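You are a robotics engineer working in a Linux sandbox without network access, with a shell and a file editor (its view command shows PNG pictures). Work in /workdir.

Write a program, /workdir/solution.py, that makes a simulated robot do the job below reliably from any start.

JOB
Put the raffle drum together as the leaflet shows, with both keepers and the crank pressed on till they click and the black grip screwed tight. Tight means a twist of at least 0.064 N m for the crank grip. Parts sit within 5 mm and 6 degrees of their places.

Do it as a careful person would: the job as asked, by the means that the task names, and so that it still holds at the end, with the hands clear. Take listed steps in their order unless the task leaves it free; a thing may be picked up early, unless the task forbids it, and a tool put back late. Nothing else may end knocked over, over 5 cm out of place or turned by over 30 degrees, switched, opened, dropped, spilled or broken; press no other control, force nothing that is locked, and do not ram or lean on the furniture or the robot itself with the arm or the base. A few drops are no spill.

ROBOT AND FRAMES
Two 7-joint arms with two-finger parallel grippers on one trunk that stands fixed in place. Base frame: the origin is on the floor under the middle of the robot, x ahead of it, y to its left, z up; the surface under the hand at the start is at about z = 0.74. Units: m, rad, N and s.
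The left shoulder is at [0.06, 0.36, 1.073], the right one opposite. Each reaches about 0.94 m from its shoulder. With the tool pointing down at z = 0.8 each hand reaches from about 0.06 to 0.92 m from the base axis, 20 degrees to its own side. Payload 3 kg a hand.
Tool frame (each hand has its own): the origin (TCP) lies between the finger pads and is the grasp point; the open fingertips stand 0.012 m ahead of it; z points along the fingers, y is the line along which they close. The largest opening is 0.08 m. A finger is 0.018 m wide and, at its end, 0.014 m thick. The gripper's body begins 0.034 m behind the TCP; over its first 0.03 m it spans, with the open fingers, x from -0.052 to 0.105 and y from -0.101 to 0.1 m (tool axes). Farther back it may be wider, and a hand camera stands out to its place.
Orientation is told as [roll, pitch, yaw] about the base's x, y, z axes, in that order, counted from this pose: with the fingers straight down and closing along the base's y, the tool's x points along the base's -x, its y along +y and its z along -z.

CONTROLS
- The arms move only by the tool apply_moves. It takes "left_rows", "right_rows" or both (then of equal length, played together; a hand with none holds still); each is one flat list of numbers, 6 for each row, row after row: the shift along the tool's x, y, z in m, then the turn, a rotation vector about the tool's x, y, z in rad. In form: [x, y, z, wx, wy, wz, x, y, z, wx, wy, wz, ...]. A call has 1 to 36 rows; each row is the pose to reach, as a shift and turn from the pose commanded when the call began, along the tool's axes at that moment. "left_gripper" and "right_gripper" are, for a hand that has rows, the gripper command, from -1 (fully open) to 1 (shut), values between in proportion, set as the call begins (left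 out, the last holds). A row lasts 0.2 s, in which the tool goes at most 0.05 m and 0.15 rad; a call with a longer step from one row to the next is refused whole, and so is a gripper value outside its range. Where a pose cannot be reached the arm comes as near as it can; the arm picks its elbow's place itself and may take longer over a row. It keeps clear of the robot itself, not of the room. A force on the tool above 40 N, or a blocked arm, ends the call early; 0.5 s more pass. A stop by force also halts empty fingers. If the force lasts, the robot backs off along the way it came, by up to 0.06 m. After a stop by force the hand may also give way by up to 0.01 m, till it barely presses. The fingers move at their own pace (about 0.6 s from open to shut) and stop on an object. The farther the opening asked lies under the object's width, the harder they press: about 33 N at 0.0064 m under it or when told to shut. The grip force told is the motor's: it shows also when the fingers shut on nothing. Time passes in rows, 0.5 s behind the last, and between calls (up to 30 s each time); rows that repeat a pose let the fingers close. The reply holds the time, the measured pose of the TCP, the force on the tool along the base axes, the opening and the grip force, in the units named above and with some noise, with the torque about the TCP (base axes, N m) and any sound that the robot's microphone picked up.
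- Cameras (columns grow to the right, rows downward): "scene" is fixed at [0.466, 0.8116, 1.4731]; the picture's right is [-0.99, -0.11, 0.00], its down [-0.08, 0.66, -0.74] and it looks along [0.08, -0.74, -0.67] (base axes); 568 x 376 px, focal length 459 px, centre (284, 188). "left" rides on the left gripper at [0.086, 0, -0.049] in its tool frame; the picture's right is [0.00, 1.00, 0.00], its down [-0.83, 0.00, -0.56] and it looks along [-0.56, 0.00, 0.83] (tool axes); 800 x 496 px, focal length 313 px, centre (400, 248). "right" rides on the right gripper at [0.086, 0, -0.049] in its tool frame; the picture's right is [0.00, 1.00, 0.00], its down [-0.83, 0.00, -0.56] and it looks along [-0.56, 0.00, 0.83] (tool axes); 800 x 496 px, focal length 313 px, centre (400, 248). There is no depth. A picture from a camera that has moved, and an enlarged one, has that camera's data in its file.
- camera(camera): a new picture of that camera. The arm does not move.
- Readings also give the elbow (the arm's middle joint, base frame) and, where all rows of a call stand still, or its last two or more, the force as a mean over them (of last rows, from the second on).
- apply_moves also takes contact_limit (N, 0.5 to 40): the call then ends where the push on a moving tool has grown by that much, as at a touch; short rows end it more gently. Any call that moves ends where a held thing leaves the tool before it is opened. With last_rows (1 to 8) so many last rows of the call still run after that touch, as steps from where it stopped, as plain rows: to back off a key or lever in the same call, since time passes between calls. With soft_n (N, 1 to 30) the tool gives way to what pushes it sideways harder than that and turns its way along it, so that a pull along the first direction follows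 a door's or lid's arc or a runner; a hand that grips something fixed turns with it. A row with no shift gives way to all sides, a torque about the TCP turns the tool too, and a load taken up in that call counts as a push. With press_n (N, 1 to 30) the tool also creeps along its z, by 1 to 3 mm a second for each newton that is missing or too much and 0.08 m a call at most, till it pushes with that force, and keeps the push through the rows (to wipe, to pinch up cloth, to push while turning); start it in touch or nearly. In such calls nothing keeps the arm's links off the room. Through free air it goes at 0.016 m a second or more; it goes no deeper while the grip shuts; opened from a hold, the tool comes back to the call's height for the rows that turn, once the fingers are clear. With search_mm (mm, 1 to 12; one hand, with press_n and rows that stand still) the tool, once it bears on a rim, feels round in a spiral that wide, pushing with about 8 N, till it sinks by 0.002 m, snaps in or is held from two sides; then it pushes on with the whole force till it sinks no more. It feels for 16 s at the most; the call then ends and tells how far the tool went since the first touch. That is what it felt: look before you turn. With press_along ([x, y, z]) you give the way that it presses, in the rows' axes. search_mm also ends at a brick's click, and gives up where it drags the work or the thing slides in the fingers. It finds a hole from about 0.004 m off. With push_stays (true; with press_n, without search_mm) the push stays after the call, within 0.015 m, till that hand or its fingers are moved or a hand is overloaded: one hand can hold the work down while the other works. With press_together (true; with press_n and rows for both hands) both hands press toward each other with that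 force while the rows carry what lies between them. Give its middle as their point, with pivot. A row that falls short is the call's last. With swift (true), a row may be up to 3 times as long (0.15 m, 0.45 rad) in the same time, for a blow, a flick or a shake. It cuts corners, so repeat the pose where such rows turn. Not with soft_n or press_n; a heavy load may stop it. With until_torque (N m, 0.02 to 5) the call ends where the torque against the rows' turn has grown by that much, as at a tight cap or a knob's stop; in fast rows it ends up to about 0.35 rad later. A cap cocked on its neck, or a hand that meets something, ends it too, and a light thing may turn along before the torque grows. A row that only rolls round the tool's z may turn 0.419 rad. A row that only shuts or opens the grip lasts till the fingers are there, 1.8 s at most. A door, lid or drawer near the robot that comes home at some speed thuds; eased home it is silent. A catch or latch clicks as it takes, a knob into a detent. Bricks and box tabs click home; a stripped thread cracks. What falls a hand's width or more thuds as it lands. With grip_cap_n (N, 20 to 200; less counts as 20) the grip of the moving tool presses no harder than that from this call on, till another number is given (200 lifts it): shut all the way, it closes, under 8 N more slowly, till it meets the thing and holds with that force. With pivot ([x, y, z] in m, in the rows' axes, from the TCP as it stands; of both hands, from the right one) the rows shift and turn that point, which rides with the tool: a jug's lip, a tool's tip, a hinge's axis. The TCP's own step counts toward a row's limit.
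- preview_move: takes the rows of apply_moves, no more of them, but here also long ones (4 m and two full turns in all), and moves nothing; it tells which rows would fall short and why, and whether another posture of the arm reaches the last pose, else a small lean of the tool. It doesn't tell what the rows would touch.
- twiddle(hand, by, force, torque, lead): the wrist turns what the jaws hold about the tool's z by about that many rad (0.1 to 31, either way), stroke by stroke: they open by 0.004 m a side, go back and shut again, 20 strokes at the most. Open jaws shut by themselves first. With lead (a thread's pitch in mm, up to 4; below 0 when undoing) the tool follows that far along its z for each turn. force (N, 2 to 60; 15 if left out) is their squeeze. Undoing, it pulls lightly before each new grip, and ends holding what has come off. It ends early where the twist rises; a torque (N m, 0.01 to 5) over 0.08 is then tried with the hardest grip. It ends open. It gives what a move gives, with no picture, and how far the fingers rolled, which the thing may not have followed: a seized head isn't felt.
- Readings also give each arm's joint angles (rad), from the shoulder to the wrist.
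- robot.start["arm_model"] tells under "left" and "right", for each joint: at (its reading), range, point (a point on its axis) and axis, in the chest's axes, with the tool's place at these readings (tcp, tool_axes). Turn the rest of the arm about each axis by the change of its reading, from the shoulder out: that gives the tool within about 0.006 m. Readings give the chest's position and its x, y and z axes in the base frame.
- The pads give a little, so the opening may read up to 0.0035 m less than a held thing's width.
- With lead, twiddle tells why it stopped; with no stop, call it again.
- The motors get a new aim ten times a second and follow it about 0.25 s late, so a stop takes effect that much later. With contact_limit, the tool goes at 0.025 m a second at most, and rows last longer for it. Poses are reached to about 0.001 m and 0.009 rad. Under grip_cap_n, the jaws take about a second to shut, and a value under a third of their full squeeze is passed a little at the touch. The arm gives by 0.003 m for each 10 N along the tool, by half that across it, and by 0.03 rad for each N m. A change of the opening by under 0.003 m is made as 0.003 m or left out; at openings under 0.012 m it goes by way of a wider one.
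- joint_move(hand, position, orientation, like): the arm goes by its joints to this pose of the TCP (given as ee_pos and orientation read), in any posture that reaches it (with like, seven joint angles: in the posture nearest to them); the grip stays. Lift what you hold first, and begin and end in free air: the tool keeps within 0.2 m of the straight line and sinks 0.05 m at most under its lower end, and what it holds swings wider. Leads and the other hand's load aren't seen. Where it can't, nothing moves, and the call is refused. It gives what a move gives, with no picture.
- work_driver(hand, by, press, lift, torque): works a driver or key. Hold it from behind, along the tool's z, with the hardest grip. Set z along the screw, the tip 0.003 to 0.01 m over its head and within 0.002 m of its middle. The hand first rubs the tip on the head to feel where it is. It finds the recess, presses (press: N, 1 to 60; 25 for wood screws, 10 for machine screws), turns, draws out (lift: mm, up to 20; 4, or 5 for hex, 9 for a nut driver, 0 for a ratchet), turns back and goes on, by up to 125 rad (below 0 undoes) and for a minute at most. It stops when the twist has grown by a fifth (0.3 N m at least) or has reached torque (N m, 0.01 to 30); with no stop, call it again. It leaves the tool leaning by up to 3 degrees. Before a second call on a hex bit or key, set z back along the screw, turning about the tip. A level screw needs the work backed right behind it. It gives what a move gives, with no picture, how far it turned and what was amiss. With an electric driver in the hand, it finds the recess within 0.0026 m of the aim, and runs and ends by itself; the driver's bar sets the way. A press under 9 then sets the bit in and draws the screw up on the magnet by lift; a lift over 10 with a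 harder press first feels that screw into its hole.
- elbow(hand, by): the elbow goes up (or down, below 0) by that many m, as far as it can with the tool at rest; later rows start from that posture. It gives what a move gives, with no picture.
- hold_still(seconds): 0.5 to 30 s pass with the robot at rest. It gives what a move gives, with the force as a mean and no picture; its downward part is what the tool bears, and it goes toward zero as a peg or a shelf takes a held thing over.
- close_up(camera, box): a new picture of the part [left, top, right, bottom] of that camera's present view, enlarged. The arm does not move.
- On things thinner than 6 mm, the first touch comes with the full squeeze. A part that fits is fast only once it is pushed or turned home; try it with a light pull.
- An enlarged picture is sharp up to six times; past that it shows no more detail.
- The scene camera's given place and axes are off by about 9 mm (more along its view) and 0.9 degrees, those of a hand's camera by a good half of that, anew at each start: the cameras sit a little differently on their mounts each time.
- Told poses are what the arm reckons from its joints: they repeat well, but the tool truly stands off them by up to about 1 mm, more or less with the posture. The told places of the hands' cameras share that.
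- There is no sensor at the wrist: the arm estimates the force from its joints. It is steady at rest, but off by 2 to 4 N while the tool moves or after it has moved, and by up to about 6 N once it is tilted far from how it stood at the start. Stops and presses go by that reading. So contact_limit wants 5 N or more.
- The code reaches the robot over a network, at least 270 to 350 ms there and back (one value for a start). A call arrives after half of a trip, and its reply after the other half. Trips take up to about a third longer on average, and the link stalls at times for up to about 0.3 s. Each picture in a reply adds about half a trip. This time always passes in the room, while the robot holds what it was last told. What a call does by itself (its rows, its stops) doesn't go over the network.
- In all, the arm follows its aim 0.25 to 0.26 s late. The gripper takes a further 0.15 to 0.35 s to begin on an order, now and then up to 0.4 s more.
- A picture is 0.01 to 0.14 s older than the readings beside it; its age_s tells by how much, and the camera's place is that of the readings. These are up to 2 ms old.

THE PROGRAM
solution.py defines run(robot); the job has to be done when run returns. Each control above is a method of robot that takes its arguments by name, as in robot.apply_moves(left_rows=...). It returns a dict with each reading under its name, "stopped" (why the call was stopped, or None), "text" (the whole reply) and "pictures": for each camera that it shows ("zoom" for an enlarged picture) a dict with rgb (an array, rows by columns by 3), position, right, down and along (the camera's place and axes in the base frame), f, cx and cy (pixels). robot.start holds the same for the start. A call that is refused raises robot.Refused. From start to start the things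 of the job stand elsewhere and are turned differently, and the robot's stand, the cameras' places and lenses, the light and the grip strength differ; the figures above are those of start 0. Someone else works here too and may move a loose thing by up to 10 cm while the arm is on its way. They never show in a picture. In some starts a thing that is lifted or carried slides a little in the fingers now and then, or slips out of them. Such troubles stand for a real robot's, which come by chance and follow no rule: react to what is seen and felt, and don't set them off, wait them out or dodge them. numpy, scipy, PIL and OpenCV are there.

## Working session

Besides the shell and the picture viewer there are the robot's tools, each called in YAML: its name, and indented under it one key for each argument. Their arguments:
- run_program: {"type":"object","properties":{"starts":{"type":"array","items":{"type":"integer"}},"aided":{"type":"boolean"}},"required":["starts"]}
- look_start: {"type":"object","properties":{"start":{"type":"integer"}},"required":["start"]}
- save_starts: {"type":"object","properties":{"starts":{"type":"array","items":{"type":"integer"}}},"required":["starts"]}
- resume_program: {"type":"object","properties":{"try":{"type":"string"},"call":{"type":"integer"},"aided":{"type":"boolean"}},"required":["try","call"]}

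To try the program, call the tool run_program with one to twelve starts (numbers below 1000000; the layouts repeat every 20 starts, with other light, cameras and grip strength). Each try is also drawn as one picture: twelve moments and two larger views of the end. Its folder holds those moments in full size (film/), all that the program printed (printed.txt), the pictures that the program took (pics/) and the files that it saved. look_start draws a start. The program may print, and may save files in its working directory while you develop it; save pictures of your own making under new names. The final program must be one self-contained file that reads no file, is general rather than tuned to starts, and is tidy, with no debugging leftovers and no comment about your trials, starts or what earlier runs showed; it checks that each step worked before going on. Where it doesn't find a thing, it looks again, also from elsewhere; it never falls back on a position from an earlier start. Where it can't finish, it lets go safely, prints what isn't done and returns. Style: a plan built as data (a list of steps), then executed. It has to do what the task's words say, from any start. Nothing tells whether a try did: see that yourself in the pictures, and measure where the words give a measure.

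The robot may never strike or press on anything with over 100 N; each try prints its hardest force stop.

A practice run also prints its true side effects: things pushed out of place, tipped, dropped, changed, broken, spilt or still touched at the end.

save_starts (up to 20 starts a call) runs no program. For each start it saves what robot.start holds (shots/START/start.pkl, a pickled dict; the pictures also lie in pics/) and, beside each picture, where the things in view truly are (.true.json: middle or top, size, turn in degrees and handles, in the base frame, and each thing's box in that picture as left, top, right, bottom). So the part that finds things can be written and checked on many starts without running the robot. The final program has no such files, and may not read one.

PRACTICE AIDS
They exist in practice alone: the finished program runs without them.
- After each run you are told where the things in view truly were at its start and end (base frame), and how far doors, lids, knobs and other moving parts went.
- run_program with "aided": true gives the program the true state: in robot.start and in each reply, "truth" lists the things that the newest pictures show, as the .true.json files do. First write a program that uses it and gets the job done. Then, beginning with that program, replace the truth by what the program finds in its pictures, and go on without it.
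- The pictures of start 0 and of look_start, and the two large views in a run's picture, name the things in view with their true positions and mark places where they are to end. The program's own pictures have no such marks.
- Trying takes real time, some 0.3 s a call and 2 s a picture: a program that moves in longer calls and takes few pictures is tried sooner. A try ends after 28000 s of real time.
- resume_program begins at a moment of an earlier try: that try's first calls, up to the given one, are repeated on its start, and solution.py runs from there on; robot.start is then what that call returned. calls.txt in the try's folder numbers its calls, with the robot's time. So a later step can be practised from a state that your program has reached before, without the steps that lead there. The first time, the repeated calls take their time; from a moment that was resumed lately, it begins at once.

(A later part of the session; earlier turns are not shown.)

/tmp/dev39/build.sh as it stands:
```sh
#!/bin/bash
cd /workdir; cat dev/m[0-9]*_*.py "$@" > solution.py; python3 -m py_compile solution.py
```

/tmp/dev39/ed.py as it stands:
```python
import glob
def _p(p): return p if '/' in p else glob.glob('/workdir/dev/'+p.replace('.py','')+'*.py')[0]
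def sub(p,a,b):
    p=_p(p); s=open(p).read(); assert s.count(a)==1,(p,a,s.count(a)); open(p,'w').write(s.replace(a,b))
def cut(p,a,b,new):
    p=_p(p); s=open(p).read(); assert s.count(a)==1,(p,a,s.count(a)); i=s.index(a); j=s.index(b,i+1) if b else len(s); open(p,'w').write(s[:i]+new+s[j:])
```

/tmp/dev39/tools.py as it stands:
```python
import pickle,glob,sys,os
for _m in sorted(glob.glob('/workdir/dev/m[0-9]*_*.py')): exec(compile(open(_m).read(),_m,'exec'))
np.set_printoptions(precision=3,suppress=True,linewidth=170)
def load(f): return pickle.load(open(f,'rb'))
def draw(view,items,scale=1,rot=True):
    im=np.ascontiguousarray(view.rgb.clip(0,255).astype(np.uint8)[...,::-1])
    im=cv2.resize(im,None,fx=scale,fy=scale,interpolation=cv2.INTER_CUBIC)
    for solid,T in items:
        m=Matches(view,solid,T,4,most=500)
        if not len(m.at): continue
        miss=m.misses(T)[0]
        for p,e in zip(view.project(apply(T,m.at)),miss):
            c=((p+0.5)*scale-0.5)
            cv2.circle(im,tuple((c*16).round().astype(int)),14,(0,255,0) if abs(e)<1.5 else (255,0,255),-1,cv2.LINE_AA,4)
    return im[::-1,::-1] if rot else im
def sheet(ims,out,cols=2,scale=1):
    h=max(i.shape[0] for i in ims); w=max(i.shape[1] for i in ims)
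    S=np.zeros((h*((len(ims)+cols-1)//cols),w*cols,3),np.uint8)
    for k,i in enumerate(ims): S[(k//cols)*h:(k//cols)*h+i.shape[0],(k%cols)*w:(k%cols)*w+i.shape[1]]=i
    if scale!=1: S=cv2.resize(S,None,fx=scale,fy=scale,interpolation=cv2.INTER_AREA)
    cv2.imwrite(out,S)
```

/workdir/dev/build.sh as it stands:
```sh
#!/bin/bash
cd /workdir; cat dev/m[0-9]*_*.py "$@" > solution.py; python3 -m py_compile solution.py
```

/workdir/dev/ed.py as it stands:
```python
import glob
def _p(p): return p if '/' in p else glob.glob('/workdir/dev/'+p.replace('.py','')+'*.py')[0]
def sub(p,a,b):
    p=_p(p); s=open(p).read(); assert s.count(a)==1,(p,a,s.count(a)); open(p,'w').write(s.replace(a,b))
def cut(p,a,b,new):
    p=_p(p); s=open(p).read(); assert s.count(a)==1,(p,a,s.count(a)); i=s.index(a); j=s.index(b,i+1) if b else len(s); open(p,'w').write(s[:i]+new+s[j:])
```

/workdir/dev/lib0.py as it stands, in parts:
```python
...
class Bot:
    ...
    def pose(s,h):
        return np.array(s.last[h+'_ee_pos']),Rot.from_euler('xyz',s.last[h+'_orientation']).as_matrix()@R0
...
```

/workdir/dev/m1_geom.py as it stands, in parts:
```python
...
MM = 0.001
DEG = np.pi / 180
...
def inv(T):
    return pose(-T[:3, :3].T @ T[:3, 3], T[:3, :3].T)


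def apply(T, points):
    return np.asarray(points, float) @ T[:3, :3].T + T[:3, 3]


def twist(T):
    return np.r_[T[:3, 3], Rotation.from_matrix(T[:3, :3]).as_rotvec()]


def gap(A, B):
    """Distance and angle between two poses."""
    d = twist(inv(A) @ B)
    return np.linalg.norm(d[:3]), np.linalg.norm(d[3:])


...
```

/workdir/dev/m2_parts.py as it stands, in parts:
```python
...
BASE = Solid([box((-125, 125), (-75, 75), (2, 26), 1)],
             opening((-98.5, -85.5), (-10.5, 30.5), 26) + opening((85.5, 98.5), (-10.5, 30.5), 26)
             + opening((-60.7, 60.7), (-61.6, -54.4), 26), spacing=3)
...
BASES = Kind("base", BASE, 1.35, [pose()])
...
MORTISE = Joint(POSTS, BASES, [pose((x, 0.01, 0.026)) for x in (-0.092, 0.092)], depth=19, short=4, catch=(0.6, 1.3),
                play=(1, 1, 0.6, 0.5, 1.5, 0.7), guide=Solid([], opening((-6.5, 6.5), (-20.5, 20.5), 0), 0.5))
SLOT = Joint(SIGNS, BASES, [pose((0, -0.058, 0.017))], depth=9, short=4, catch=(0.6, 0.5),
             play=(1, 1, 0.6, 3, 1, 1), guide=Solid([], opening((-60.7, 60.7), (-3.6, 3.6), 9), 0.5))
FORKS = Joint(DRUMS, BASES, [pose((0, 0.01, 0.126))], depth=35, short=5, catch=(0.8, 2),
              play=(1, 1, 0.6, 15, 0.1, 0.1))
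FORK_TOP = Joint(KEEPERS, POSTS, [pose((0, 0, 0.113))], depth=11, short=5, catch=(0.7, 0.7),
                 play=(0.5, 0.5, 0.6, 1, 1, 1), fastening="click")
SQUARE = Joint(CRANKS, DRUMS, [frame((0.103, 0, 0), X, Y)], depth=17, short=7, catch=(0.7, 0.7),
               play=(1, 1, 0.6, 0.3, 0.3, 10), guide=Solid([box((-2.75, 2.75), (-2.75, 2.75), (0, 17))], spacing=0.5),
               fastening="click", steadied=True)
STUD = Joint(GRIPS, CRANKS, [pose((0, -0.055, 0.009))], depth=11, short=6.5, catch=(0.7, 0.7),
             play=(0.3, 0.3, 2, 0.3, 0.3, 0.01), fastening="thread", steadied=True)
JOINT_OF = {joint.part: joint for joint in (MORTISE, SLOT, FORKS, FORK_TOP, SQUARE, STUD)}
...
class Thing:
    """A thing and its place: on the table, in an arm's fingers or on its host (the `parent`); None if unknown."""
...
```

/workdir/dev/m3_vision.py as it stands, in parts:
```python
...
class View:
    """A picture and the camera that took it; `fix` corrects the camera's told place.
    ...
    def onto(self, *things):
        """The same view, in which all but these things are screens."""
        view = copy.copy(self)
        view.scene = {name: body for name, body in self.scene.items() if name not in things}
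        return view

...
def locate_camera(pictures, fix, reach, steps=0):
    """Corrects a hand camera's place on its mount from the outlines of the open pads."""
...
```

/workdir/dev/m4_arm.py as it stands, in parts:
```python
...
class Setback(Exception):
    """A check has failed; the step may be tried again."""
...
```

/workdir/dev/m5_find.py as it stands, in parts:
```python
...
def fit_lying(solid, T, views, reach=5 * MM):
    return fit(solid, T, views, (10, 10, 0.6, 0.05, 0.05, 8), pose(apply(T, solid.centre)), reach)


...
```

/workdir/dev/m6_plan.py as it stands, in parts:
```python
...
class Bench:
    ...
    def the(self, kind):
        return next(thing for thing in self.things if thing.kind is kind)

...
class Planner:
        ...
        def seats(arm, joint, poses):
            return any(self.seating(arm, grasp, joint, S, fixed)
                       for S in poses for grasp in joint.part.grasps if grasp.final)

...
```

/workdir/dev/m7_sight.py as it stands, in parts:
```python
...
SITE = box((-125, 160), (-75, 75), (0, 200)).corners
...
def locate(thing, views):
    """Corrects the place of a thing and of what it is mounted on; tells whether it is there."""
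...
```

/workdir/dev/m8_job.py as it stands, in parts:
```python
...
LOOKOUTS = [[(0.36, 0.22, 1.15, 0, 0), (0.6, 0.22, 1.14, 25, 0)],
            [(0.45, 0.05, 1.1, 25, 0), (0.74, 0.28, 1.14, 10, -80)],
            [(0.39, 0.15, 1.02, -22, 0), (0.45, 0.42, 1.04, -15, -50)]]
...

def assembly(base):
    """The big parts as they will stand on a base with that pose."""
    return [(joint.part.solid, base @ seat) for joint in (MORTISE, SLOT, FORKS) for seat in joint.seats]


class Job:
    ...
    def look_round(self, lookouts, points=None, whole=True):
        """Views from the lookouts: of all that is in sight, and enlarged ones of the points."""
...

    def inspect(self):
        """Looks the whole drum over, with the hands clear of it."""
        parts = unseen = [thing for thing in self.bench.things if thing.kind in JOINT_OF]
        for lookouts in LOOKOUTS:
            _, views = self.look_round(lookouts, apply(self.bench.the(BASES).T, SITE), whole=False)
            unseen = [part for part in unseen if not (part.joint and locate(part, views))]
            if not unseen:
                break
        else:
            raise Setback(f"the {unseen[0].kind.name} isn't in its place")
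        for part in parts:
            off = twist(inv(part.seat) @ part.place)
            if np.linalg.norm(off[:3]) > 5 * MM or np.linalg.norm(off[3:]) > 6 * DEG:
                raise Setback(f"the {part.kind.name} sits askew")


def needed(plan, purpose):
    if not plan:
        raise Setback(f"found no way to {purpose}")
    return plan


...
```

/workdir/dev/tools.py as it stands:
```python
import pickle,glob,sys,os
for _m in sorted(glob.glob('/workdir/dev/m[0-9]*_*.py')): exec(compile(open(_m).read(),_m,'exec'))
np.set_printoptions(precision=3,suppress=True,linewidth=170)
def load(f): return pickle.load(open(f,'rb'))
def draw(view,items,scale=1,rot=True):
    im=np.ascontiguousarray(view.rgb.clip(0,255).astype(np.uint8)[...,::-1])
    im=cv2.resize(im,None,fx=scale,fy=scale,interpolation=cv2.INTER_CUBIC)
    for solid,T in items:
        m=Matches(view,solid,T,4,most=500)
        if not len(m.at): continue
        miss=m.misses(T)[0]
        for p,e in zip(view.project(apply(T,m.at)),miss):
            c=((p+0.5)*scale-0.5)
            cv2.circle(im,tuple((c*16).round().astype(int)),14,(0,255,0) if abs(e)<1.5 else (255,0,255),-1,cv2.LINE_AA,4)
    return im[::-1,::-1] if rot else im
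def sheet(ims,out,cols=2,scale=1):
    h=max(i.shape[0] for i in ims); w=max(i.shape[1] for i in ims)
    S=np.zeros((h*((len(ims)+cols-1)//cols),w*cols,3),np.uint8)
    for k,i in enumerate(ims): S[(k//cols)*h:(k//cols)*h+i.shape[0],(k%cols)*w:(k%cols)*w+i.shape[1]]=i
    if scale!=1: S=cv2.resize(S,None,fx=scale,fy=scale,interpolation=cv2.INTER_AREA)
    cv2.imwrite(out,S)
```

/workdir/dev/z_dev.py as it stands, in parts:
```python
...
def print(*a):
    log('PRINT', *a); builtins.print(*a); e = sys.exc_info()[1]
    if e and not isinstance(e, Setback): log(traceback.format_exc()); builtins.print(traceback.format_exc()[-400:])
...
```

```bash
cd /workdir; cat dev/m3_vision.py; cat dev/z_dev.py | cut -c1-260; cat dev/rec.py | cut -c1-220
```

```text
# ---------------------------------------------------------------- fitting solids to pictures

MOUNT = pose((0.0864, 0, -0.049), np.c_[Y, unit([-0.8268, 0, -0.5625]), unit([-0.5625, 0, 0.8268])])


class View:
    """A picture and the camera that took it; `fix` corrects the camera's told place.

    `scene` names the placed solids that may hide one another in it."""

    def __init__(self, picture, fix):
        self.rgb = cv2.GaussianBlur(np.asarray(picture["rgb"], np.float32), (0, 0), 0.8)
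        self.f = float(picture["f"])
        self.middle = np.array([picture["cx"], picture["cy"]]) - 0.5
        self.size = np.array(self.rgb.shape[1::-1])
        self.told = frame(picture["position"], picture["along"], picture["right"])
        self.fix = fix
        self.scene = {}

    def onto(self, *things):
        """The same view, in which all but these things are screens."""
        view = copy.copy(self)
        view.scene = {name: body for name, body in self.scene.items() if name not in things}
        return view

    @property
    def screens(self):
        return self.scene.values()

    @property
    def camera(self):
        return self.told @ self.fix

    @property
    def tool(self):
        return self.told @ inv(MOUNT)

    def project(self, points):
        local = apply(inv(self.camera), points)
        return self.f * local[..., :2] / np.maximum(local[..., 2:], 1e-3) + self.middle

    def inside(self, pixels, border=0):
        return np.all((pixels >= border) & (pixels <= self.size - 1 - border), axis=-1)

    def sample(self, pixels):
        return cv2.remap(self.rgb, pixels.astype(np.float32), None, cv2.INTER_LINEAR,
                         borderMode=cv2.BORDER_REPLICATE)

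    def hidden(self, points, bodies, grow=1 * MM):
        out = np.zeros(len(points), bool)
        for solid, T in bodies:
            back = inv(T)
            out |= solid.hides(apply(back, self.camera[:3, 3]), apply(back, points), grow)
        return out

    def covered(self, bodies, grow=0):
        """A mask of the pixels that the placed solids cover."""
        mask = np.zeros(self.rgb.shape[:2], np.uint8)
        for solid, T in bodies:
            for piece in solid.pieces:
                corners = self.project(apply(T, piece.corners)).clip(-1e4, 1e4).round().astype(np.int32)
                cv2.fillConvexPoly(mask, cv2.convexHull(corners), 1)
        return cv2.dilate(mask, np.ones((2 * grow + 1,) * 2)) > 0

    def uncovered(self, grow):
        return ~self.covered(self.screens, grow)

    @cached_property
    def tones(self):
        """Masks of the yellow and the black pixels, judged against the colour of the table."""
        table = np.median(self.rgb[:int(0.6 * self.size[1]):4, ::4], axis=(0, 1))
        r, g, b = np.moveaxis(np.log((self.rgb + 12) / (table + 12)), 2, 0)
        return {"yellow": (g - b > 0.3) & (r - g < 0.6 * (g - b)),
                "black": (r + g < -1.5) & (r - g < 0.12) & (g - b < 0.08)}


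class Matches:
    """For the edge points of a solid in one view, the picture's edges within `reach` pixels."""

    def __init__(self, view, solid, T, reach, most=450):
        self.view = view
        at, along, outline = solid.seen_edges(apply(inv(T), view.camera[:3, 3]))
        points = apply(T, at)
        pixels = view.project(points)
        tangent = view.project(apply(T, at + 0.1 * MM * along)) - pixels
        keep = np.flatnonzero(view.inside(pixels, 4) & ~view.hidden(points, view.screens))
        self.share = len(keep) / max(len(at), 1)
        keep = keep[np.unique(np.linspace(0, len(keep) - 1, min(most, len(keep))).astype(int))]
        self.at, self.outline, pixels, tangent = at[keep], outline[keep], pixels[keep], unit(tangent[keep])
        self.normal = tangent[:, ::-1] * (1, -1)
        self.places = self.strength = np.zeros((0, 3))
        if not len(keep):
            return
        steps = np.arange(-reach - 2, reach + 3)
        grid = pixels[:, None] + steps[:, None] * self.normal[:, None]
        profile = sum(view.sample(grid + k * tangent[:, None]) for k in (-2, 0, 2)) / 3
        profile *= 10 / np.sqrt(profile.mean(1, keepdims=True) + 10)
        slope = np.linalg.norm(profile[:, 2:] - profile[:, :-2], axis=2) / 2
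        left, mid, right = slope[:, :-2], slope[:, 1:-1], slope[:, 2:]
        peak = (mid >= left) & (mid > right) & (mid > np.maximum(2.0, 0.25 * mid.max(1, keepdims=True)))
        offset = steps[2:-2] + 0.5 * (left - right) / np.minimum(left - 2 * mid + right, -1e-6)
        best = np.argsort(-mid * peak, axis=1)[:, :3]
        self.strength = np.take_along_axis(mid * peak, best, 1)
        self.places = np.where(self.strength > 0, np.take_along_axis(offset, best, 1), 1e4)
        self.places += np.sum(pixels * self.normal, 1, keepdims=True)

    def misses(self, T):
        """Pixel distances to the nearest edges, their weights, and their rates by the pose."""
        view = self.view
        to_camera = inv(view.camera) @ T
        p = apply(to_camera, self.at)
        flat = p[:, :2] / p[:, 2:]
        all_misses = np.sum((view.f * flat + view.middle) * self.normal, 1, keepdims=True) - self.places
        nearest = np.abs(all_misses).argmin(1)[:, None]
        miss = np.take_along_axis(all_misses, nearest, 1)[:, 0]
        strength = np.take_along_axis(self.strength, nearest, 1)[:, 0]
        rate = np.c_[self.normal, -np.sum(self.normal * flat, 1)] * view.f / p[:, 2:]
        own = rate @ to_camera[:3, :3]
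        weight = np.minimum(strength / 10, 1) * np.where(self.outline, 1, 0.6)
        return miss, weight, np.c_[own, np.cross(self.at, own)]


def trust(miss, width):
    return (1 - np.minimum((miss / width) ** 2, 1)) ** 2


@dataclass(order=True)
class Fit:
    T: np.ndarray = field(compare=False)
    score: float
    share: float


def fit(solid, guess, views, slack, axes=None, reach=4 * MM, fine=0.4 * MM):
    """Moves a solid till its edges lie on the pictures' edges.

    `slack` is how far the guess may be off (mm along, degrees about the `axes`, by default the solid's
    own). The score is the share of the edge points in sight that found an edge."""
    T = guess
    A = np.eye(4) if axes is None else inv(axes) @ guess
    to_axes = np.kron(np.eye(2), A[:3, :3])
    to_axes[:3, 3:] = np.cross(A[:3, 3], A[:3, :3].T).T
    to_axes /= (np.repeat([MM, DEG], 3) * slack)[:, None]
    stiffness = to_axes.T @ to_axes
    scales = [v.f / max(np.linalg.norm(apply(T, solid.centre) - v.camera[:3, 3]), 0.03) for v in views]
    rounds = max(2, int(np.ceil(np.log(reach / fine) / np.log(1.7))) + 1)
    for width in [*np.geomspace(reach, fine, rounds), fine]:
        widths = [max(width * s, 2.0) for s in scales]
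        matches = [Matches(v, solid, T, int(w + 2)) for v, w in zip(views, widths)]
        for _ in range(3):
            H, g = stiffness.copy(), stiffness @ twist(inv(guess) @ T)
            for m, w in zip(matches, widths):
                miss, weight, J = m.misses(T)
                weight = weight * trust(miss, w * 1.2) / (2 + 0.3 * w) ** 2
                H += J.T @ (J * weight[:, None])
                g += J.T @ (miss * weight)
            step = -np.linalg.solve(H, g)
            T = T @ pose(step[:3], step[3:])
    hits = np.concatenate([np.abs(m.misses(T)[0]) < 0.75 * w for m, w in zip(matches, widths)])
    return Fit(T, float(hits.mean()) if len(hits) > 15 else 0.0, max(m.share for m in matches))


def best_fit(*rounds):
    """The best of a round of fits. While that leaves doubt the next round is tried, and has to do clearly better."""
    best = max(rounds[0])
    for fits in rounds[1:]:
        if best.score < 0.7 and best.share > 0.1 and (other := max(fits)).score > max(best.score + 0.1, 0.6):
            best = other
    return best


def evidence(solid, T, views, within=()):
    """Above zero where the pictures show most of the solid's edges at just that pose."""
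    total = 0.0
    for view in views:
        width = max(1.2, 0.8 * MM * view.f / np.linalg.norm(apply(T, solid.centre) - view.camera[:3, 3]))
        matches = Matches(view, solid, T, int(width + 2), most=2000)
        miss, weight, _ = matches.misses(T)
        in_sight = ~view.hidden(apply(T, matches.at), within, -0.2 * MM)
        total += np.sum(((np.abs(miss) < width) * np.minimum(3 * weight, 1) - 0.45)[in_sight])
    return total


def locate_camera(pictures, fix, reach, steps=0):
    """Corrects a hand camera's place on its mount from the outlines of the open pads."""
    views = [View(p, fix) for p in pictures]
    for view in views:
        view.told = MOUNT
    best = Fit(np.eye(4), 0, 0)
    for shift in sorted(itertools.product(range(-steps, steps + 1), repeat=3), key=np.linalg.norm):
        guess = pose(MOUNT[:3, :3] @ (np.array(shift) * (1, 1, 2) * reach))
        best = max(best, fit(OPEN_PADS, guess, views, (10, 10, 10, 0.6, 0.6, 0.6), reach=reach, fine=0.2 * MM))
        if best.score > 0.9:
            break
    return inv(MOUNT) @ inv(best.T) @ MOUNT @ fix, best.score


# ======== dev logging ========
import pickle, time, traceback, sys, builtins
np.set_printoptions(precision=2, suppress=True, linewidth=200)
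_f = open('log.txt', 'a'); _depth = [0]; _J = []; _views = []; _rec = []
def log(*a):
    c = _J[0].bench.arms[0].readings['clock'] if _J else 0
    builtins.print('%6.1f' % c, ' ' * _depth[0], *a, file=_f, flush=True)
def print(*a):
    log('PRINT', *a); builtins.print(*a); e = sys.exc_info()[1]
    if e and not isinstance(e, Setback): log(traceback.format_exc()); builtins.print(traceback.format_exc()[-400:])
def _d(A, B): return '[%s | %s]' % tuple(' '.join('%.1f' % x for x in v) for v in np.split(twist(inv(A) @ B) / np.repeat([MM, DEG], 3), 2))
def _n(x):
    if isinstance(x, Thing): return x.kind.name
    if isinstance(x, Arm): return x.name
    if isinstance(x, Joint): return x.part.name
    if isinstance(x, Move): return '%s g%s c%.1f at%s' % (x.arm.name, [k.grasps.index(x.grasp) for k in KIT if x.grasp in k.grasps][:1], x.cost, x.T[:3, 3].round(3).tolist())
    if isinstance(x, list): return '[%d]' % len(x) if len(x) > 3 or not all(isinstance(y, Thing) for y in x) else str([_n(y) for y in x])
    return str(x)[:60]
def _trace(cls, name):
    f = getattr(cls, name)
    def g(self, *a, **k):
        log(name.upper(), *map(_n, a)); _depth[0] += 1
        try: return f(self, *a, **k)
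        finally: _depth[0] -= 1
    setattr(cls, name, g)
    for s in PLAN:
        if s.skill is f: s.skill = g
for _x in 'survey bring take pick hand_over put set_down seat press_home steady make_room mount turn_crank tighten inspect'.split(): _trace(Job, _x)
_init = Job.__init__
def _i(self, robot): _init(self, robot); _J[:] = [self]
Job.__init__ = _i
_call = Arm.call
def _c(self, control, **k):
    def ctl(**k):
        try: r = control(**k)
        except self.robot.Refused as e: log('refused', e); raise
        self.readings.update(r)
        extra = [l for l in r['text'].split('\n') if not l.startswith(('left_', 'right_', 'chest', 'clock', 'stopped')) and 'joints allow' not in l and 'stops so far' not in l]
        tag = 'swing' if 'like' in k else 'twiddle' if 'by' in k else 'jaws' if self.name + '_gripper' in k else 'touch' if 'contact_limit' in k else 'line'
        far = gap(self.aim, self.T)[0] > 0.002 or 'like' in k and np.abs(self.q - k['like']).max() > 0.15
        if tag != 'swing' or extra or r['stopped'] or far:
            log('.', self.name[0], tag, _d(self.aim, self.T), 'F', self.reading('ft_force').tolist(), 'w%.1f' % (self.width * 1000), (r['stopped'] or '')[:70], extra or '', 'POSTURE %s %s' % (self.q, np.array(k['like'])) if 'like' in k and far else '')
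        return r
    return _call(self, ctl, **k)
Arm.call = _c
_cal = Arm.calibrate
def _k(self):
    r = _cal(self); log('cal', self.name, r and _d(np.eye(4), self.fix)); return r
Arm.calibrate = _k
_SOL = {id(v): k for k, v in list(globals().items()) if isinstance(v, Solid)}
def _state():
    b = _J[0].bench
    ix = lambda p: None if p is None else p.name if isinstance(p, Arm) else b.things.index(p)
    return [(t.place, ix(t.parent), t.joint and t.joint.part.name, t.seat) for t in b.things]
_look = look; _pic = Arm.picture; _last = []
def _p(self, *a, **k): _last[:] = [_pic(self, *a, **k)]; return _last[0]
Arm.picture = _p
def look(bench, arm, points=None, **k):
    v = _look(bench, arm, points, **k); v.id = len(_views); p = {k: x for k, x in _last[0].items() if k != 'rgb'}
    _views.append(dict(pic=p, sum=int(np.asarray(_last[0]['rgb'], np.int64).sum()), fix=v.fix, arm=arm.name, state=_state(), tools=[a.T for a in bench.arms],
                       scene=[(bench.things.index(k) if isinstance(k, Thing) else None, _SOL[id(s)], T) for k, (s, T) in v.scene.items()]))
    return v
_sight = sight
def sight(thing, views, *a):
    f = _sight(thing, views, *a); _rec.append(('sight', _J[0].bench.things.index(thing), [v.id for v in views], _state(), f.T, f.score))
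    log('sight', thing.kind.name, [v.id for v in views], '%.2f/%.2f' % (f.score, f.share), _d(thing.T, f.T), 'seat' + _d(thing.parent.T @ thing.seat, f.T) if thing.joint else ''); return f
_fit = fit; _best = [0]
def fit(*a, **k):
    f = _fit(*a, **k); _best.append(f.score); return f
_ll = sight_load
def sight_load(p, view):
    before = p.place; _best[:] = []; st = _state(); f = _ll(p, view); P = inv(view.tool) @ f.T
    log('load', p.kind.name, view.id, '%.2f %.2f' % (_best[0], f.score), _d(np.eye(4), P @ inv(before)), 'vs grasp', _d(np.eye(4), P @ p.parent.grasp.G), 'SLID%d' % len(_best) if len(_best) > 1 else '')
    _rec.append(('load', _J[0].bench.things.index(p), [view.id], st, P, f.score))
    return f
_oas = on_a_seat
def on_a_seat(bench, kind, views):
    _best[:] = [0]; f = _oas(bench, kind, views); log('on_a_seat', kind.name, '%.2f' % max(_best), bool(f)); return f
_fr = find_roll; _ev = evidence; _evs = []
def evidence(*a, **k): _evs.append(_ev(*a, **k)); return _evs[-1]
def find_roll(bench, views):
    _evs[:] = []; _fr(bench, views); log('roll', np.round(_evs).tolist())
TRIES = 6
_search = search
def search(kind, *a, **k):
    f = _search(kind, *a, **k); log('search', kind.name, [T[:3, 3].round(3).tolist() for T in f[0]], f[1]); return f
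_examine = examine
def examine(kind, T, views):
    f = _examine(kind, T, views); log('examine', kind.name, [v.id for v in views], (apply(f.T, kind.solid.centre).round(3).tolist(), f.T[2, :3].round(2).tolist()), 'ev %.0f' % f.score)
    if f.score > 0: _rec.append(('examine', KIT.index(kind), [v.id for v in views], _state(), f.T, f.score))
    return f
_h = off_seat
def off_seat(*a): r = _h(*a); log('height %.1f aside %.1f %.1f' % tuple(r[[2, 0, 1]] * 1000)); return r
_run = run
def run(robot):
    t0 = time.time()
    try: _run(robot)
    except Exception: log(traceback.format_exc()); builtins.print(traceback.format_exc()[-700:])
    finally:
        pickle.dump((_views, _rec, _J[0].bench.top and {k: v for k, v in _J[0].bench.top.__dict__.items() if k != 'views'}, _state(), {k: v for k, v in _J[0].bench.arms[0].readings.items() if k != 'pictures'}), open('rec.pkl', 'wb'))
        log('END real %.0f cpu %.0f views %d' % (time.time() - t0, time.process_time(), len(_views)))
# offline access to a dev run: R=Rec('023_start0'); R.view(i); R.bench(state)
exec(open('/workdir/dev/tools.py').read())
import json
class Tool:
    def __init__(s,T): s.T=T
class Rec:
    def __init__(s,d):
        s.d=glob.glob(f'/workdir/runs/{d}')[0]; s.views,s.rec,s.top,s.end,s.readings=load(s.d+'/rec.pkl'); s.files=None; s.cache={}
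    def file(s,i):
        if s.files is None: s.files=[(f[:-5]+'.png',json.load(open(f))) for f in sorted(glob.glob(s.d+'/pics/*.json'))]
        v=s.views[i]
        for f,j in s.files:
            if np.abs(np.array(j['position'])-v['pic']['position']).max()<3e-4 and abs(j['f']-v['pic']['f'])<1 and int(cv2.imread(f).astype(np.int64).sum())==v['sum']: return f
    def things(s,state,tools):
        T=[Thing(k) for k in KIT]; J={j.part.name:j for j in (MORTISE,SLOT,FORKS,FORK_TOP,SQUARE,STUD)}
        for t,(p,par,j,seat) in zip(T,state):
            t.place,t.joint,t.seat=p,j and J[j],seat
            t.parent=None if par is None else Tool(tools[par=='right']) if isinstance(par,str) else T[par]
        return T
    def at(s,i): return s.things(s.views[i]['state'],s.views[i]['tools'])
    def view(s,i,things=None):
        m=s.views[i]; things=things or s.at(i)
        if i not in s.cache: s.cache[i]=View(dict(m['pic'],rgb=cv2.imread(s.file(i))[...,::-1]),m['fix'])
        v=copy.copy(s.cache[i]); v.id=i
        v.scene={(n if k is None else things[k]):(globals()[name],T) for n,(k,name,T) in enumerate(m['scene'])}
        return v
    def show(s,ids,out='/workdir/pics/a.png',cols=2,scale=0.8,over=True):
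        ims=[]
        for i in ids:
            T=s.at(i); v=s.view(i,T); im=np.ascontiguousarray(v.rgb.clip(0,255).astype(np.uint8)[...,::-1])
            for kind,k,vs,st,P,sc in s.rec*over:
                if vs[-1]==i or (len(vs)>2 and i in vs):
                    u=v.onto(T[k]); P=v.tool@P if kind=='load' else P; m=Matches(u,KIT[k].solid,P,4,most=200)
                    if len(m.at):
                        for p,e in zip(v.project(apply(P,m.at)),m.misses(P)[0]): cv2.circle(im,tuple((p*16).round().astype(int)),16,(0,255,0) if abs(e)<1.5 else (255,0,255),-1,cv2.LINE_AA,4)
            im=np.ascontiguousarray(im[::-1,::-1]); cv2.putText(im,str(i),(5,25),0,0.8,(255,255,0),2); ims.append(im)
        if out: sheet(ims,out,cols,scale)
        return ims
if __name__=='__main__' and sys.argv[0].endswith('rec.py'):
    ids=list(map(int,sys.argv[2:])); Rec(sys.argv[1]).show(ids,cols=2 if len(ids)<5 else 3,scale=0.8 if len(ids)<5 else 0.6,over=not os.environ.get('RAW'))
```

```bash
cd /workdir; grep -n -A22 "^class Joint" dev/m2_parts.py; grep -n -A14 "^MORTISE" dev/m2_parts.py; echo; for d in runs/03[3-9]_* runs/04*; do [ -f $d/log.txt ] && awk '/INSPECT/{f=1} f&&/sight post/{print}' $d/log.txt | sed 's/.*sight post \[[0-9, ]*\] //; s/\[[^]]*\] seat//' | awk -v d=${d##*/} '{print d,$0}'; done | tr -d '[]|' | awk '{t=sqrt($3*$3+$4*$4+$5*$5); r=sqrt($6*$6+$7*$7+$8*$8); n++; if(t>2||r>2.5) print} END{print n}' | head -30
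```

```text
176:class Joint:
177-    """How a part goes onto its host: down the z axis of one of the seats, the last `depth` mm of it in touch.
178-
179-    It slides to within `short` mm of the seat without force, from no farther off than `catch` (mm along x and y).
180-    `play` is how far it may sit off its seat (mm and degrees). `guide` is the hole or pin that takes it."""
181-    part: Kind
182-    host: Kind
183-    seats: list
184-    depth: float
185-    short: float
186-    catch: tuple
187-    play: tuple
188-    guide: Solid = None
189-    fastening: str = "loose"
190-    steadied: bool = False
191-
192-
193-MORTISE = Joint(POSTS, BASES, [pose((x, 0.01, 0.026)) for x in (-0.092, 0.092)], depth=19, short=4, catch=(0.6, 1.3),
194-                play=(1, 1, 0.6, 0.5, 1.5, 0.7), guide=Solid([], opening((-6.5, 6.5), (-20.5, 20.5), 0), 0.5))
195-SLOT = Joint(SIGNS, BASES, [pose((0, -0.058, 0.017))], depth=9, short=4, catch=(0.6, 0.5),
196-             play=(1, 1, 0.6, 3, 1, 1), guide=Solid([], opening((-60.7, 60.7), (-3.6, 3.6), 9), 0.5))
197-FORKS = Joint(DRUMS, BASES, [pose((0, 0.01, 0.126))], depth=35, short=5, catch=(0.8, 2),
198-              play=(1, 1, 0.6, 15, 0.1, 0.1))
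193:MORTISE = Joint(POSTS, BASES, [pose((x, 0.01, 0.026)) for x in (-0.092, 0.092)], depth=19, short=4, catch=(0.6, 1.3),
194-                play=(1, 1, 0.6, 0.5, 1.5, 0.7), guide=Solid([], opening((-6.5, 6.5), (-20.5, 20.5), 0), 0.5))
195-SLOT = Joint(SIGNS, BASES, [pose((0, -0.058, 0.017))], depth=9, short=4, catch=(0.6, 0.5),
196-             play=(1, 1, 0.6, 3, 1, 1), guide=Solid([], opening((-60.7, 60.7), (-3.6, 3.6), 9), 0.5))
197-FORKS = Joint(DRUMS, BASES, [pose((0, 0.01, 0.126))], depth=35, short=5, catch=(0.8, 2),
198-              play=(1, 1, 0.6, 15, 0.1, 0.1))
199-FORK_TOP = Joint(KEEPERS, POSTS, [pose((0, 0, 0.113))], depth=11, short=5, catch=(0.7, 0.7),
200-                 play=(0.5, 0.5, 0.6, 1, 1, 1), fastening="click")
201-SQUARE = Joint(CRANKS, DRUMS, [frame((0.103, 0, 0), X, Y)], depth=17, short=7, catch=(0.7, 0.7),
202-               play=(1, 1, 0.6, 0.3, 0.3, 10), guide=Solid([box((-2.75, 2.75), (-2.75, 2.75), (0, 17))], spacing=0.5),
203-               fastening="click", steadied=True)
204-STUD = Joint(GRIPS, CRANKS, [pose((0, -0.055, 0.009))], depth=11, short=6.5, catch=(0.7, 0.7),
205-             play=(0.3, 0.3, 2, 0.3, 0.3, 0.01), fastening="thread", steadied=True)
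206-JOINT_OF = {joint.part: joint for joint in (MORTISE, SLOT, FORKS, FORK_TOP, SQUARE, STUD)}
207-

033_start208 0.86/0.41 -1.9 1.3 -0.1  -0.4 -0.0 0.2
033_start208 0.86/0.41 -2.0 1.3 -0.1  -0.4 0.0 0.2
033_start227 0.96/0.36 -1.8 -2.9 0.1  0.2 -0.1 -0.0
033_start227 0.95/0.41 -2.2 -3.3 0.3  0.2 -0.1 0.2
033_start227 0.96/0.55 -2.0 -3.0 0.0  0.3 -0.1 0.4
033_start227 0.96/0.39 -2.4 -3.3 0.1  0.4 -0.1 -0.0
033_start227 0.97/0.53 -2.1 -3.5 0.1  0.5 -0.1 0.5
033_start227 0.95/0.43 -2.5 -3.1 0.2  0.2 -0.0 0.1
033_start227 0.92/0.42 -1.7 -2.8 0.1  0.3 -0.0 0.2
033_start227 0.97/0.39 -2.1 -2.8 0.1  0.3 -0.0 0.0
033_start227 0.97/0.54 -2.3 -2.9 0.1  0.3 0.0 0.5
033_start227 0.97/0.52 -2.3 -2.8 0.1  0.4 0.0 0.5
033_start227 0.96/0.54 -2.0 -3.3 0.1  0.4 -0.1 0.5
033_start232 0.88/0.48 3.1 0.5 -0.2  -0.1 0.2 0.1
033_start232 0.88/0.48 3.1 0.5 -0.2  -0.1 0.2 0.1
036_start253 0.87/0.39 0.8 1.9 0.0  -0.2 -0.1 -0.3
036_start253 0.87/0.39 0.6 2.0 0.0  -0.2 -0.0 -0.3
036_start258 0.95/0.58 -0.2 -2.1 -0.0  0.0 0.4 1.5
036_start258 0.95/0.58 -0.2 -2.1 -0.0  0.0 0.4 1.5
039_start282 0.66/0.55 -2.1 0.4 0.7  0.2 -0.8 0.2
039_start282 0.90/0.43 -1.4 2.0 0.2  0.4 -0.3 1.0
039_start282 0.88/0.43 -1.4 2.0 0.1  0.4 -0.3 1.0
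039_start286 0.96/0.52 -1.9 2.2 0.1  -0.1 -0.3 0.5
039_start286 0.95/0.55 -0.8 2.0 0.1  -0.0 -0.2 0.3
039_start286 0.96/0.53 -1.7 1.7 0.1  -0.0 -0.3 0.4
039_start286 0.91/0.55 -0.9 2.0 0.1  -0.0 -0.4 0.3
039_start286 0.88/0.56 -1.8 2.1 0.1  -0.1 -0.7 0.5
039_start286 0.75/0.50 -0.7 1.9 0.1  -0.1 -0.1 1.1
039_start286 0.94/0.52 -1.2 2.4 0.1  -0.1 -0.3 0.3
039_start286 0.97/0.56 -1.9 2.0 0.1  -0.1 -0.1 0.5
```

```bash
cd /workdir; sed -n '/^class Setback/,$p' dev/m4_arm.py | sed -n '/^class Arm/,$p'; ls runs/042_start321/pics/*.png | xargs -n1 basename | head -24 | tr '\n' ' '; cat runs/042_start321/pics/787_zoom.json | tr -d ' \n' | cut -c1-500
```

```text
class Arm:
    """One arm with its gripper and camera. It keeps count of the pose last commanded, since rows start there."""

    def __init__(self, robot, name, readings):
        self.robot, self.name, self.readings = robot, name, readings
        self.kin = Kinematics(readings["arm_model"][name], readings["chest position"])
        self.side = np.sign(self.kin.shoulder[1])
        self.parked = self.kin.easiest(pose((0.36, 0.5 * self.side, 1.12)) @ DOWN)
        self.aim, self.clicks = self.T, 0
        self.whole = self.fix = self.grasp = self.load = self.way_out = None

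    def reading(self, name):
        return np.array(self.readings[f"{self.name}_{name}"])

    @property
    def T(self):
        return pose(self.reading("ee_pos"), Rotation.from_euler("xyz", self.reading("orientation")).as_matrix()) @ DOWN

    @property
    def q(self):
        return self.reading("joint angles")

    @property
    def width(self):
        return float(self.reading("width"))

    def resistance(self, way):
        return -self.reading("ft_force") @ way

    def call(self, control, **arguments):
        reply = control(**arguments)
        self.readings.update(reply)
        self.clicks += "snap" in reply["text"]
        if reply["stopped"]:
            self.aim = self.T
        if self.load and self.width < self.grasp.width / 3:
            thing, self.load, self.grasp = self.load, None, None
            thing.lay(None)
            raise Setback(f"the {thing.kind.name} slipped out of the fingers")
        return reply

    def follow(self, poses, pace=25 * MM, touch=None):
        """Goes through the poses on straight lines. With `touch` (N), tells whether a touch ended it."""
        path = [self.aim]
        for T in poses:
            start = path[-1]
            count = int(np.ceil(max(*np.divide(gap(start, T), (pace, 0.085)), 1)))
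            path += [blend(start, T, (i + 1) / count) for i in range(count)]
        options = {"contact_limit": touch} if touch else {}
        for first in range(1, len(path), 36):
            rows = [twist(inv(self.aim) @ T) for T in path[first:first + 36]]
            self.aim = path[first:first + 36][-1]
            stopped = self.call(self.robot.apply_moves, **{f"{self.name}_rows": np.ravel(rows).tolist()},
                                **options)["stopped"]
            if stopped and not touch:
                raise Setback(f"the {self.name} arm was stopped: {stopped}")
            if stopped:
                return True
            if np.any(np.greater(gap(self.T, self.aim), (0.025, 0.12))):
                self.swing(self.q)
                raise Setback(f"the {self.name} arm fell short of its aim")
        return False

    def roll(self, angle):
        self.follow(rolling(self.aim, angle))

    def jaws(self, opening):
        command = float(np.clip(1 - opening / 0.04, -1, 1))
        self.call(self.robot.apply_moves, **{f"{self.name}_rows": [0.0] * 6, f"{self.name}_gripper": command})

    def swing(self, q):
        """Goes to a posture by the joints, in strides that the arm accepts."""
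        stops = np.linspace(self.q, q, 4 * int(np.abs(q - self.q)[:6].max() / 0.9 + 1) + 1)
        while len(stops) > 1:
            stride = next((n for n in (4, 2, 3, 1, 5, 6, 8) if n < len(stops) and self.reaches(stops[n])), None)
            if stride is None:
                raise Setback(f"the {self.name} arm refused a move")
            stops = stops[stride:]

    def reaches(self, q):
        """Makes one move by the joints; tells whether it was accepted."""
        T = self.kin.tool(q)
        R = (T @ DOWN)[:3, :3]
        yaw = heading(R[:, 0])
        R = turns(2, -yaw) @ R
        angles = np.array([np.arctan2(-R[1, 2], R[1, 1]), np.arctan2(-R[2, 0], R[0, 0]), yaw])
        before, self.aim = self.aim, T
        try:
            stopped = self.call(self.robot.joint_move, hand=self.name, position=T[:3, 3].tolist(),
                                orientation=angles.tolist(), like=q.tolist())["stopped"]
        except self.robot.Refused:
            self.aim = before
            return False
        if stopped:
            raise Setback(f"the {self.name} arm was stopped: {stopped}")
        return True

    def picture(self, points=None, zoom=4):
        """The camera's whole picture, or the part of it around some points, enlarged."""
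        if points is not None:
            size = np.array(self.whole["rgb"].shape[1::-1])
            local = apply(inv(self.T @ MOUNT @ self.fix), points)
            pixels = (self.whole["f"] * local[:, :2] / np.maximum(local[:, 2:], 1e-3) + size / 2).clip(0, size)
            half = size / 2 * max(1 / zoom, *(np.ptp(pixels, axis=0) + 50) / size)
            if half[0] < 0.45 * size[0]:
                middle = ((pixels.min(0) + pixels.max(0)) / 2).clip(half, size - half)
                part = np.r_[middle - half, middle + half].clip(0, np.r_[size, size]).tolist()
                return self.robot.close_up(camera=self.name, box=part)["pictures"]["zoom"]
        self.whole = self.robot.camera(camera=self.name)["pictures"][self.name]
        return self.whole

    def calibrate(self):
        """Finds how the camera sits on its mount; tells whether that worked."""
        self.jaws(0.08)
        self.fix, _ = locate_camera([self.picture()], np.eye(4), 4 * MM, steps=4)
        pads = [self.picture(apply(self.T, [(0, y, 0.002)]), zoom=5) for y in (-0.045, 0.045)]
        fix, score = locate_camera(pads, self.fix, 1 * MM)
        self.fix = fix if score > 0.8 else None
        return score > 0.8
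000_left.png 000_right.png 000_scene.png 007_left.png 008_zoom.png 009_zoom.png 011_left.png 014_left.png 021_right.png 022_zoom.png 023_zoom.png 024_right.png 028_right.png 037_zoom.png 041_left.png 050_left.png 055_zoom.png 059_zoom.png 071_zoom.png 075_zoom.png 083_zoom.png 088_zoom.png 092_zoom.png 099_zoom.png {"position":[0.5422,-0.221,1.2217],"right":[-0.0012,1.0,0.001],"down":[0.9868,0.001,0.1619],"along":[0.1619,0.0011,-0.9868],"f":634.8,"cx":-10.3,"cy":411.1,"age_s":0.032}xargs: basename: terminated by signal 13
```

```bash
cd /workdir; export OMP_NUM_THREADS=1 OPENBLAS_NUM_THREADS=1; cat > dev/t_insp.py <<'E'
exec(open('/workdir/dev/tools.py').read())
import json
def pic(d,f):
    j=json.load(open(f[:-4]+'.json')); j['rgb']=cv2.imread(f)[...,::-1]; return j
def go(run,xy,yaw):
    d='/workdir/runs/'+run; F=sorted(glob.glob(d+'/pics/*.png'))[3:]
    fix={}
    for side in ('left','right'):
        i=next(k for k,f in enumerate(F) if f.endswith(side+'.png'))
        fx,_=locate_camera([pic(d,F[i])],np.eye(4),4*MM,steps=4); fix[side],s=locate_camera([pic(d,f) for f in F[i+1:i+3]],fx,1*MM)
    groups=[F[k:k+4] for k in range(len(F)-3) if all(f.endswith('zoom.png') and json.load(open(f[:-4]+'.json'))['position'][2]>1.15 for f in F[k:k+4]) and k>len(F)*0.55 and json.load(open(F[k][:-4]+'.json'))['position'][1]>0 and json.load(open(F[k+1][:-4]+'.json'))['position'][1]>0]
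    for g in groups[-4:]:
        base=Thing(BASES); base.place=pose((*xy,0.7405),Z*yaw*DEG); T=[base]
        def on(j,host,k=0):
            t=Thing(j.part); t.parent,t.place,t.joint,t.seat=host,j.seats[k],j,j.seats[k]; T.append(t); return t
        p0,p1=on(MORTISE,base),on(MORTISE,base,1); on(SLOT,base); dr=on(FORKS,base); on(FORK_TOP,p0); on(FORK_TOP,p1); on(STUD,on(SQUARE,dr))
        V=[]
        for f in g:
            p=pic(d,f); v=View(p,fix['left' if p['position'][1]>0 else 'right']); v.scene={t:t.body for t in T}; V.append(v)
        true={t:t.T for t in T}
        print([f[-12:-9] for f in g])
        for t in T[1:3]:
            locate(t,V); print('  ',t.kind.name,'base err',(twist(inv(true[base])@base.T)/np.repeat([MM,DEG],3)).round(1),'post err',(twist(inv(true[t])@t.T)[:3]/MM).round(1),'off seat',(twist(inv(t.seat)@t.place)[:3]/MM).round(1))
    return V,T,true
if __name__=='__main__':
    V,T,true=go('042_start321',(0.5187,0.022),-90.2)
    base=T[0]
    for v in V:
        f=fit_lying(BASE,true[base],[v.onto(base)]); print('single',(twist(inv(true[base])@f.T)/np.repeat([MM,DEG],3)).round(1),round(f.score,2))
    for dx,dy in itertools.product((-6,0,6),repeat=2):
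        f=fit_lying(BASE,true[base]@pose((dx*MM,dy*MM,0)),[v.onto(base) for v in V]); print(dx,dy,(twist(inv(true[base])@f.T)/np.repeat([MM,DEG],3)).round(1),round(f.score,2))
    go('042_start331',(0.6137,0.0577),-93.3)
E
python dev/t_insp.py
```

```text
['678', '681', '685', '688']
   post base err [-0.3 -0.4 -0.1 -0.   0.  -0.1] post err [ 0.2  0.4 -0.3] off seat [ 0.5  0.6 -0.2]
   post base err [-0.3 -0.4 -0.2 -0.   0.  -0.1] post err [ 0.7  0.2 -0.2] off seat [1.  0.8 0.1]
['711', '714', '718', '721']
   post base err [-0.1 -0.4  0.3 -0.  -0.  -0.1] post err [0.3 0.4 0.1] off seat [ 0.4  0.5 -0.2]
   post base err [-0.2 -0.4  0.5 -0.  -0.  -0.1] post err [-6.6 -0.4  0.2] off seat [-6.4  0.2 -0.3]
['744', '747', '751', '754']
   post base err [-0.1 -0.2 -0.3 -0.   0.  -0.1] post err [ 0.3  0.6 -0.5] off seat [ 0.3  0.7 -0.2]
   post base err [-0.1 -0.2 -0.4 -0.   0.  -0.1] post err [-6.5 -0.6 -0.6] off seat [-6.5 -0.2 -0.1]
['777', '780', '784', '787']
   post base err [-0.  -0.2 -0.2 -0.  -0.  -0.2] post err [ 0.3  0.7 -0.3] off seat [ 0.3  0.6 -0.1]
   post base err [-0.  -0.2 -0.3 -0.  -0.  -0.2] post err [0.3 0.4 0. ] off seat [0.4 0.8 0.3]
single [-0.3 -0.3  0.3 -0.  -0.  -0.2] 0.99
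single [-0.4 -0.1 -0.   0.   0.  -0. ] 0.96
single [-1.7 -1.9  0.2  0.  -0.   0.2] 0.74
single [ 0.6  0.3 -0.2  0.   0.  -0.5] 0.74
-6 -6 [-4.5 -1.9  0.3 -0.   0.   0.4] 0.59
-6 0 [-4.6 -0.1 -0.5  0.   0.  -0.2] 0.72
-6 6 [-4.5  9.2 -0.3  0.   0.  -0.1] 0.55
0 -6 [-0.1 -1.8  0.2 -0.   0.   0.4] 0.63
0 0 [-0.  -0.2 -0.2 -0.  -0.  -0.2] 0.74
0 6 [-0.   9.2 -0.1  0.  -0.  -0.1] 0.54
6 -6 [ 4.  -1.8  0.5 -0.   0.   0.4] 0.51
6 0 [ 4.1 -0.2 -0.4  0.   0.  -0.2] 0.6
6 6 [ 4.2  9.2 -0.2  0.   0.  -0.1] 0.45
['565', '568', '573', '576']
   post base err [-1.5 -0.6  0.7  0.   0.  -0.2] post err [1.2 1.1 0.7] off seat [ 2.7  1.5 -0. ]
   post base err [-1.5 -0.7  0.8  0.   0.1 -0.2] post err [-1.3 -0.5  0.4] off seat [ 0.2  0.4 -0.3]
['599', '602', '606', '609']
   post base err [-1.6 -0.6  0.2  0.   0.  -0.2] post err [1.4 1.3 0.2] off seat [ 3.   1.7 -0.1]
   post base err [-1.6 -0.6  0.3  0.   0.1 -0.2] post err [-4.3  7.   0.1] off seat [-2.8  7.9 -0.1]
['632', '635', '639', '642']
   post base err [-1.6 -0.5  0.1  0.   0.  -0.2] post err [1.5 1.6 0.1] off seat [ 3.   1.9 -0. ]
   post base err [-1.6 -0.5  0.2  0.   0.1 -0.1] post err [-4.2  7.2  0.1] off seat [-2.7  7.9  0. ]
```

```bash
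cd /workdir; export OMP_NUM_THREADS=1 OPENBLAS_NUM_THREADS=1; python3 - <<'E'
exec(open('dev/ed.py').read())
cut('m8','    def inspect(self):','def needed(plan, purpose):','''    def inspect(self):
        """Looks the whole drum over with the hands clear of it, from more lookouts where a part is in doubt."""
        doubtful = [thing for thing in self.bench.things if thing.kind in JOINT_OF]
        for lookouts in LOOKOUTS:
            _, views = self.look_round(lookouts, apply(self.bench.the(BASES).T, SITE), whole=False)
            doubtful = [part for part in doubtful if not (part.joint and locate(part, views) and sits_true(part))]
            if not doubtful:
                return
        raise Setback(f"the {doubtful[0].kind.name} isn't in its place")


''')
sub('m8','''def assembly(base):''','''def sits_true(part):
    return np.all(np.less(gap(part.seat, part.place), (5 * MM, 6 * DEG)))


def assembly(base):''')
E
diff dev/m8_job.py dev/bak42/m8_job.py; grep -n -A4 "^def gap" dev/m1_geom.py; head -c 1500 dev/t_slips.py
```

```text
26,29d25
< def sits_true(part):
<     return np.all(np.less(gap(part.seat, part.place), (5 * MM, 6 * DEG)))
< 
< 
498,499c494,495
<         """Looks the whole drum over with the hands clear of it, from more lookouts where a part is in doubt."""
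<         doubtful = [thing for thing in self.bench.things if thing.kind in JOINT_OF]
---
>         """Looks the whole drum over, with the hands clear of it."""
>         parts = unseen = [thing for thing in self.bench.things if thing.kind in JOINT_OF]
502,505c498,506
<             doubtful = [part for part in doubtful if not (part.joint and locate(part, views) and sits_true(part))]
<             if not doubtful:
<                 return
<         raise Setback(f"the {doubtful[0].kind.name} isn't in its place")
---
>             unseen = [part for part in unseen if not (part.joint and locate(part, views))]
>             if not unseen:
>                 break
>         else:
>             raise Setback(f"the {unseen[0].kind.name} isn't in its place")
>         for part in parts:
>             off = twist(inv(part.seat) @ part.place)
>             if np.linalg.norm(off[:3]) > 5 * MM or np.linalg.norm(off[3:]) > 6 * DEG:
>                 raise Setback(f"the {part.kind.name} sits askew")
71:def gap(A, B):
72-    """Distance and angle between two poses."""
73-    d = twist(inv(A) @ B)
74-    return np.linalg.norm(d[:3]), np.linalg.norm(d[3:])
75-
import glob,re,sys,pickle,numpy as np
for d in sorted(glob.glob('/workdir/runs/0[23]*')):
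    if d.split('/')[-1]<(sys.argv[1:] or ['027'])[0]: continue
    try: L=open(d+'/log.txt').read().split('\n')
    except: continue
    for n,l in enumerate(L):
        if 'PRINT' in l and 'slipped' in l:
            k=re.search(r'the (\w+) slipped',l).group(1)
            act=[x.split()[1] for x in L[:n] if x.split()[1:2] and x.split()[1] in ('PICK','SEAT','PUT','HAND_OVER')][-1]
            pk=[x for x in L[:n] if ' PICK ' in x][-1].split(' at')[-1]
            ex=next((x.split('] (')[-1].split('], ')[0] for x in L[n:n+40] if 'examine '+k in x),'LOST')
            print(d.split('start')[-1],k,act,'from',pk.replace(' ',''),'to',ex.replace(' ','')[:40],'front %.2f'%pickle.load(open(d+'/rec.pkl','rb'))[2]['front'])
```

```bash
cd /workdir; export OMP_NUM_THREADS=1 OPENBLAS_NUM_THREADS=1; dev/build.sh; awk 'length>120' solution.py; cat dev/jb.sh dev/rs.sh; timeout 550 dev/jb.sh plain 1 11 > /tmp/f; dev/rs.sh /tmp/f | cut -c1-220; python dev/t_slips.py 033 | awk '{c[$2" "$3]++} END{for(k in c) printf "%s %d; ",k,c[k]}'
```

```text
#!/bin/bash
# dev/jb.sh mode seeds...
export OMP_NUM_THREADS=1 OPENBLAS_NUM_THREADS=1; cd /workdir; m=$1; shift
echo "$@" | xargs -n 1 -P 2 timeout 400 python3 dev/t_job.py $m 2>&1
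#!/bin/bash
awk '{n++; t+=$(NF-5); a+=$(NF-3); b+=$(NF-2); c+=$(NF-1); d+=$NF; if($2!="ok") print} END{printf "n %d cpu %.0f time %.0f risk %.1f high %.1f grip %.1f\n",n,t/n,a/n,b/n,c/n,d/n}' $1 | cut -c1-260
n 2 cpu 22 time 92 risk 26.5 high 5.3 grip 5.0
grip SEAT 1; crank PICK 1; grip PUT 3; keeper SEAT 4; post PICK 5; crank HAND_OVER 1; drum PICK 5; grip PICK 1; post HAND_OVER 2; crank SEAT 3; grip HAND_OVER 3; post SEAT 2; sign PICK 2; 
```

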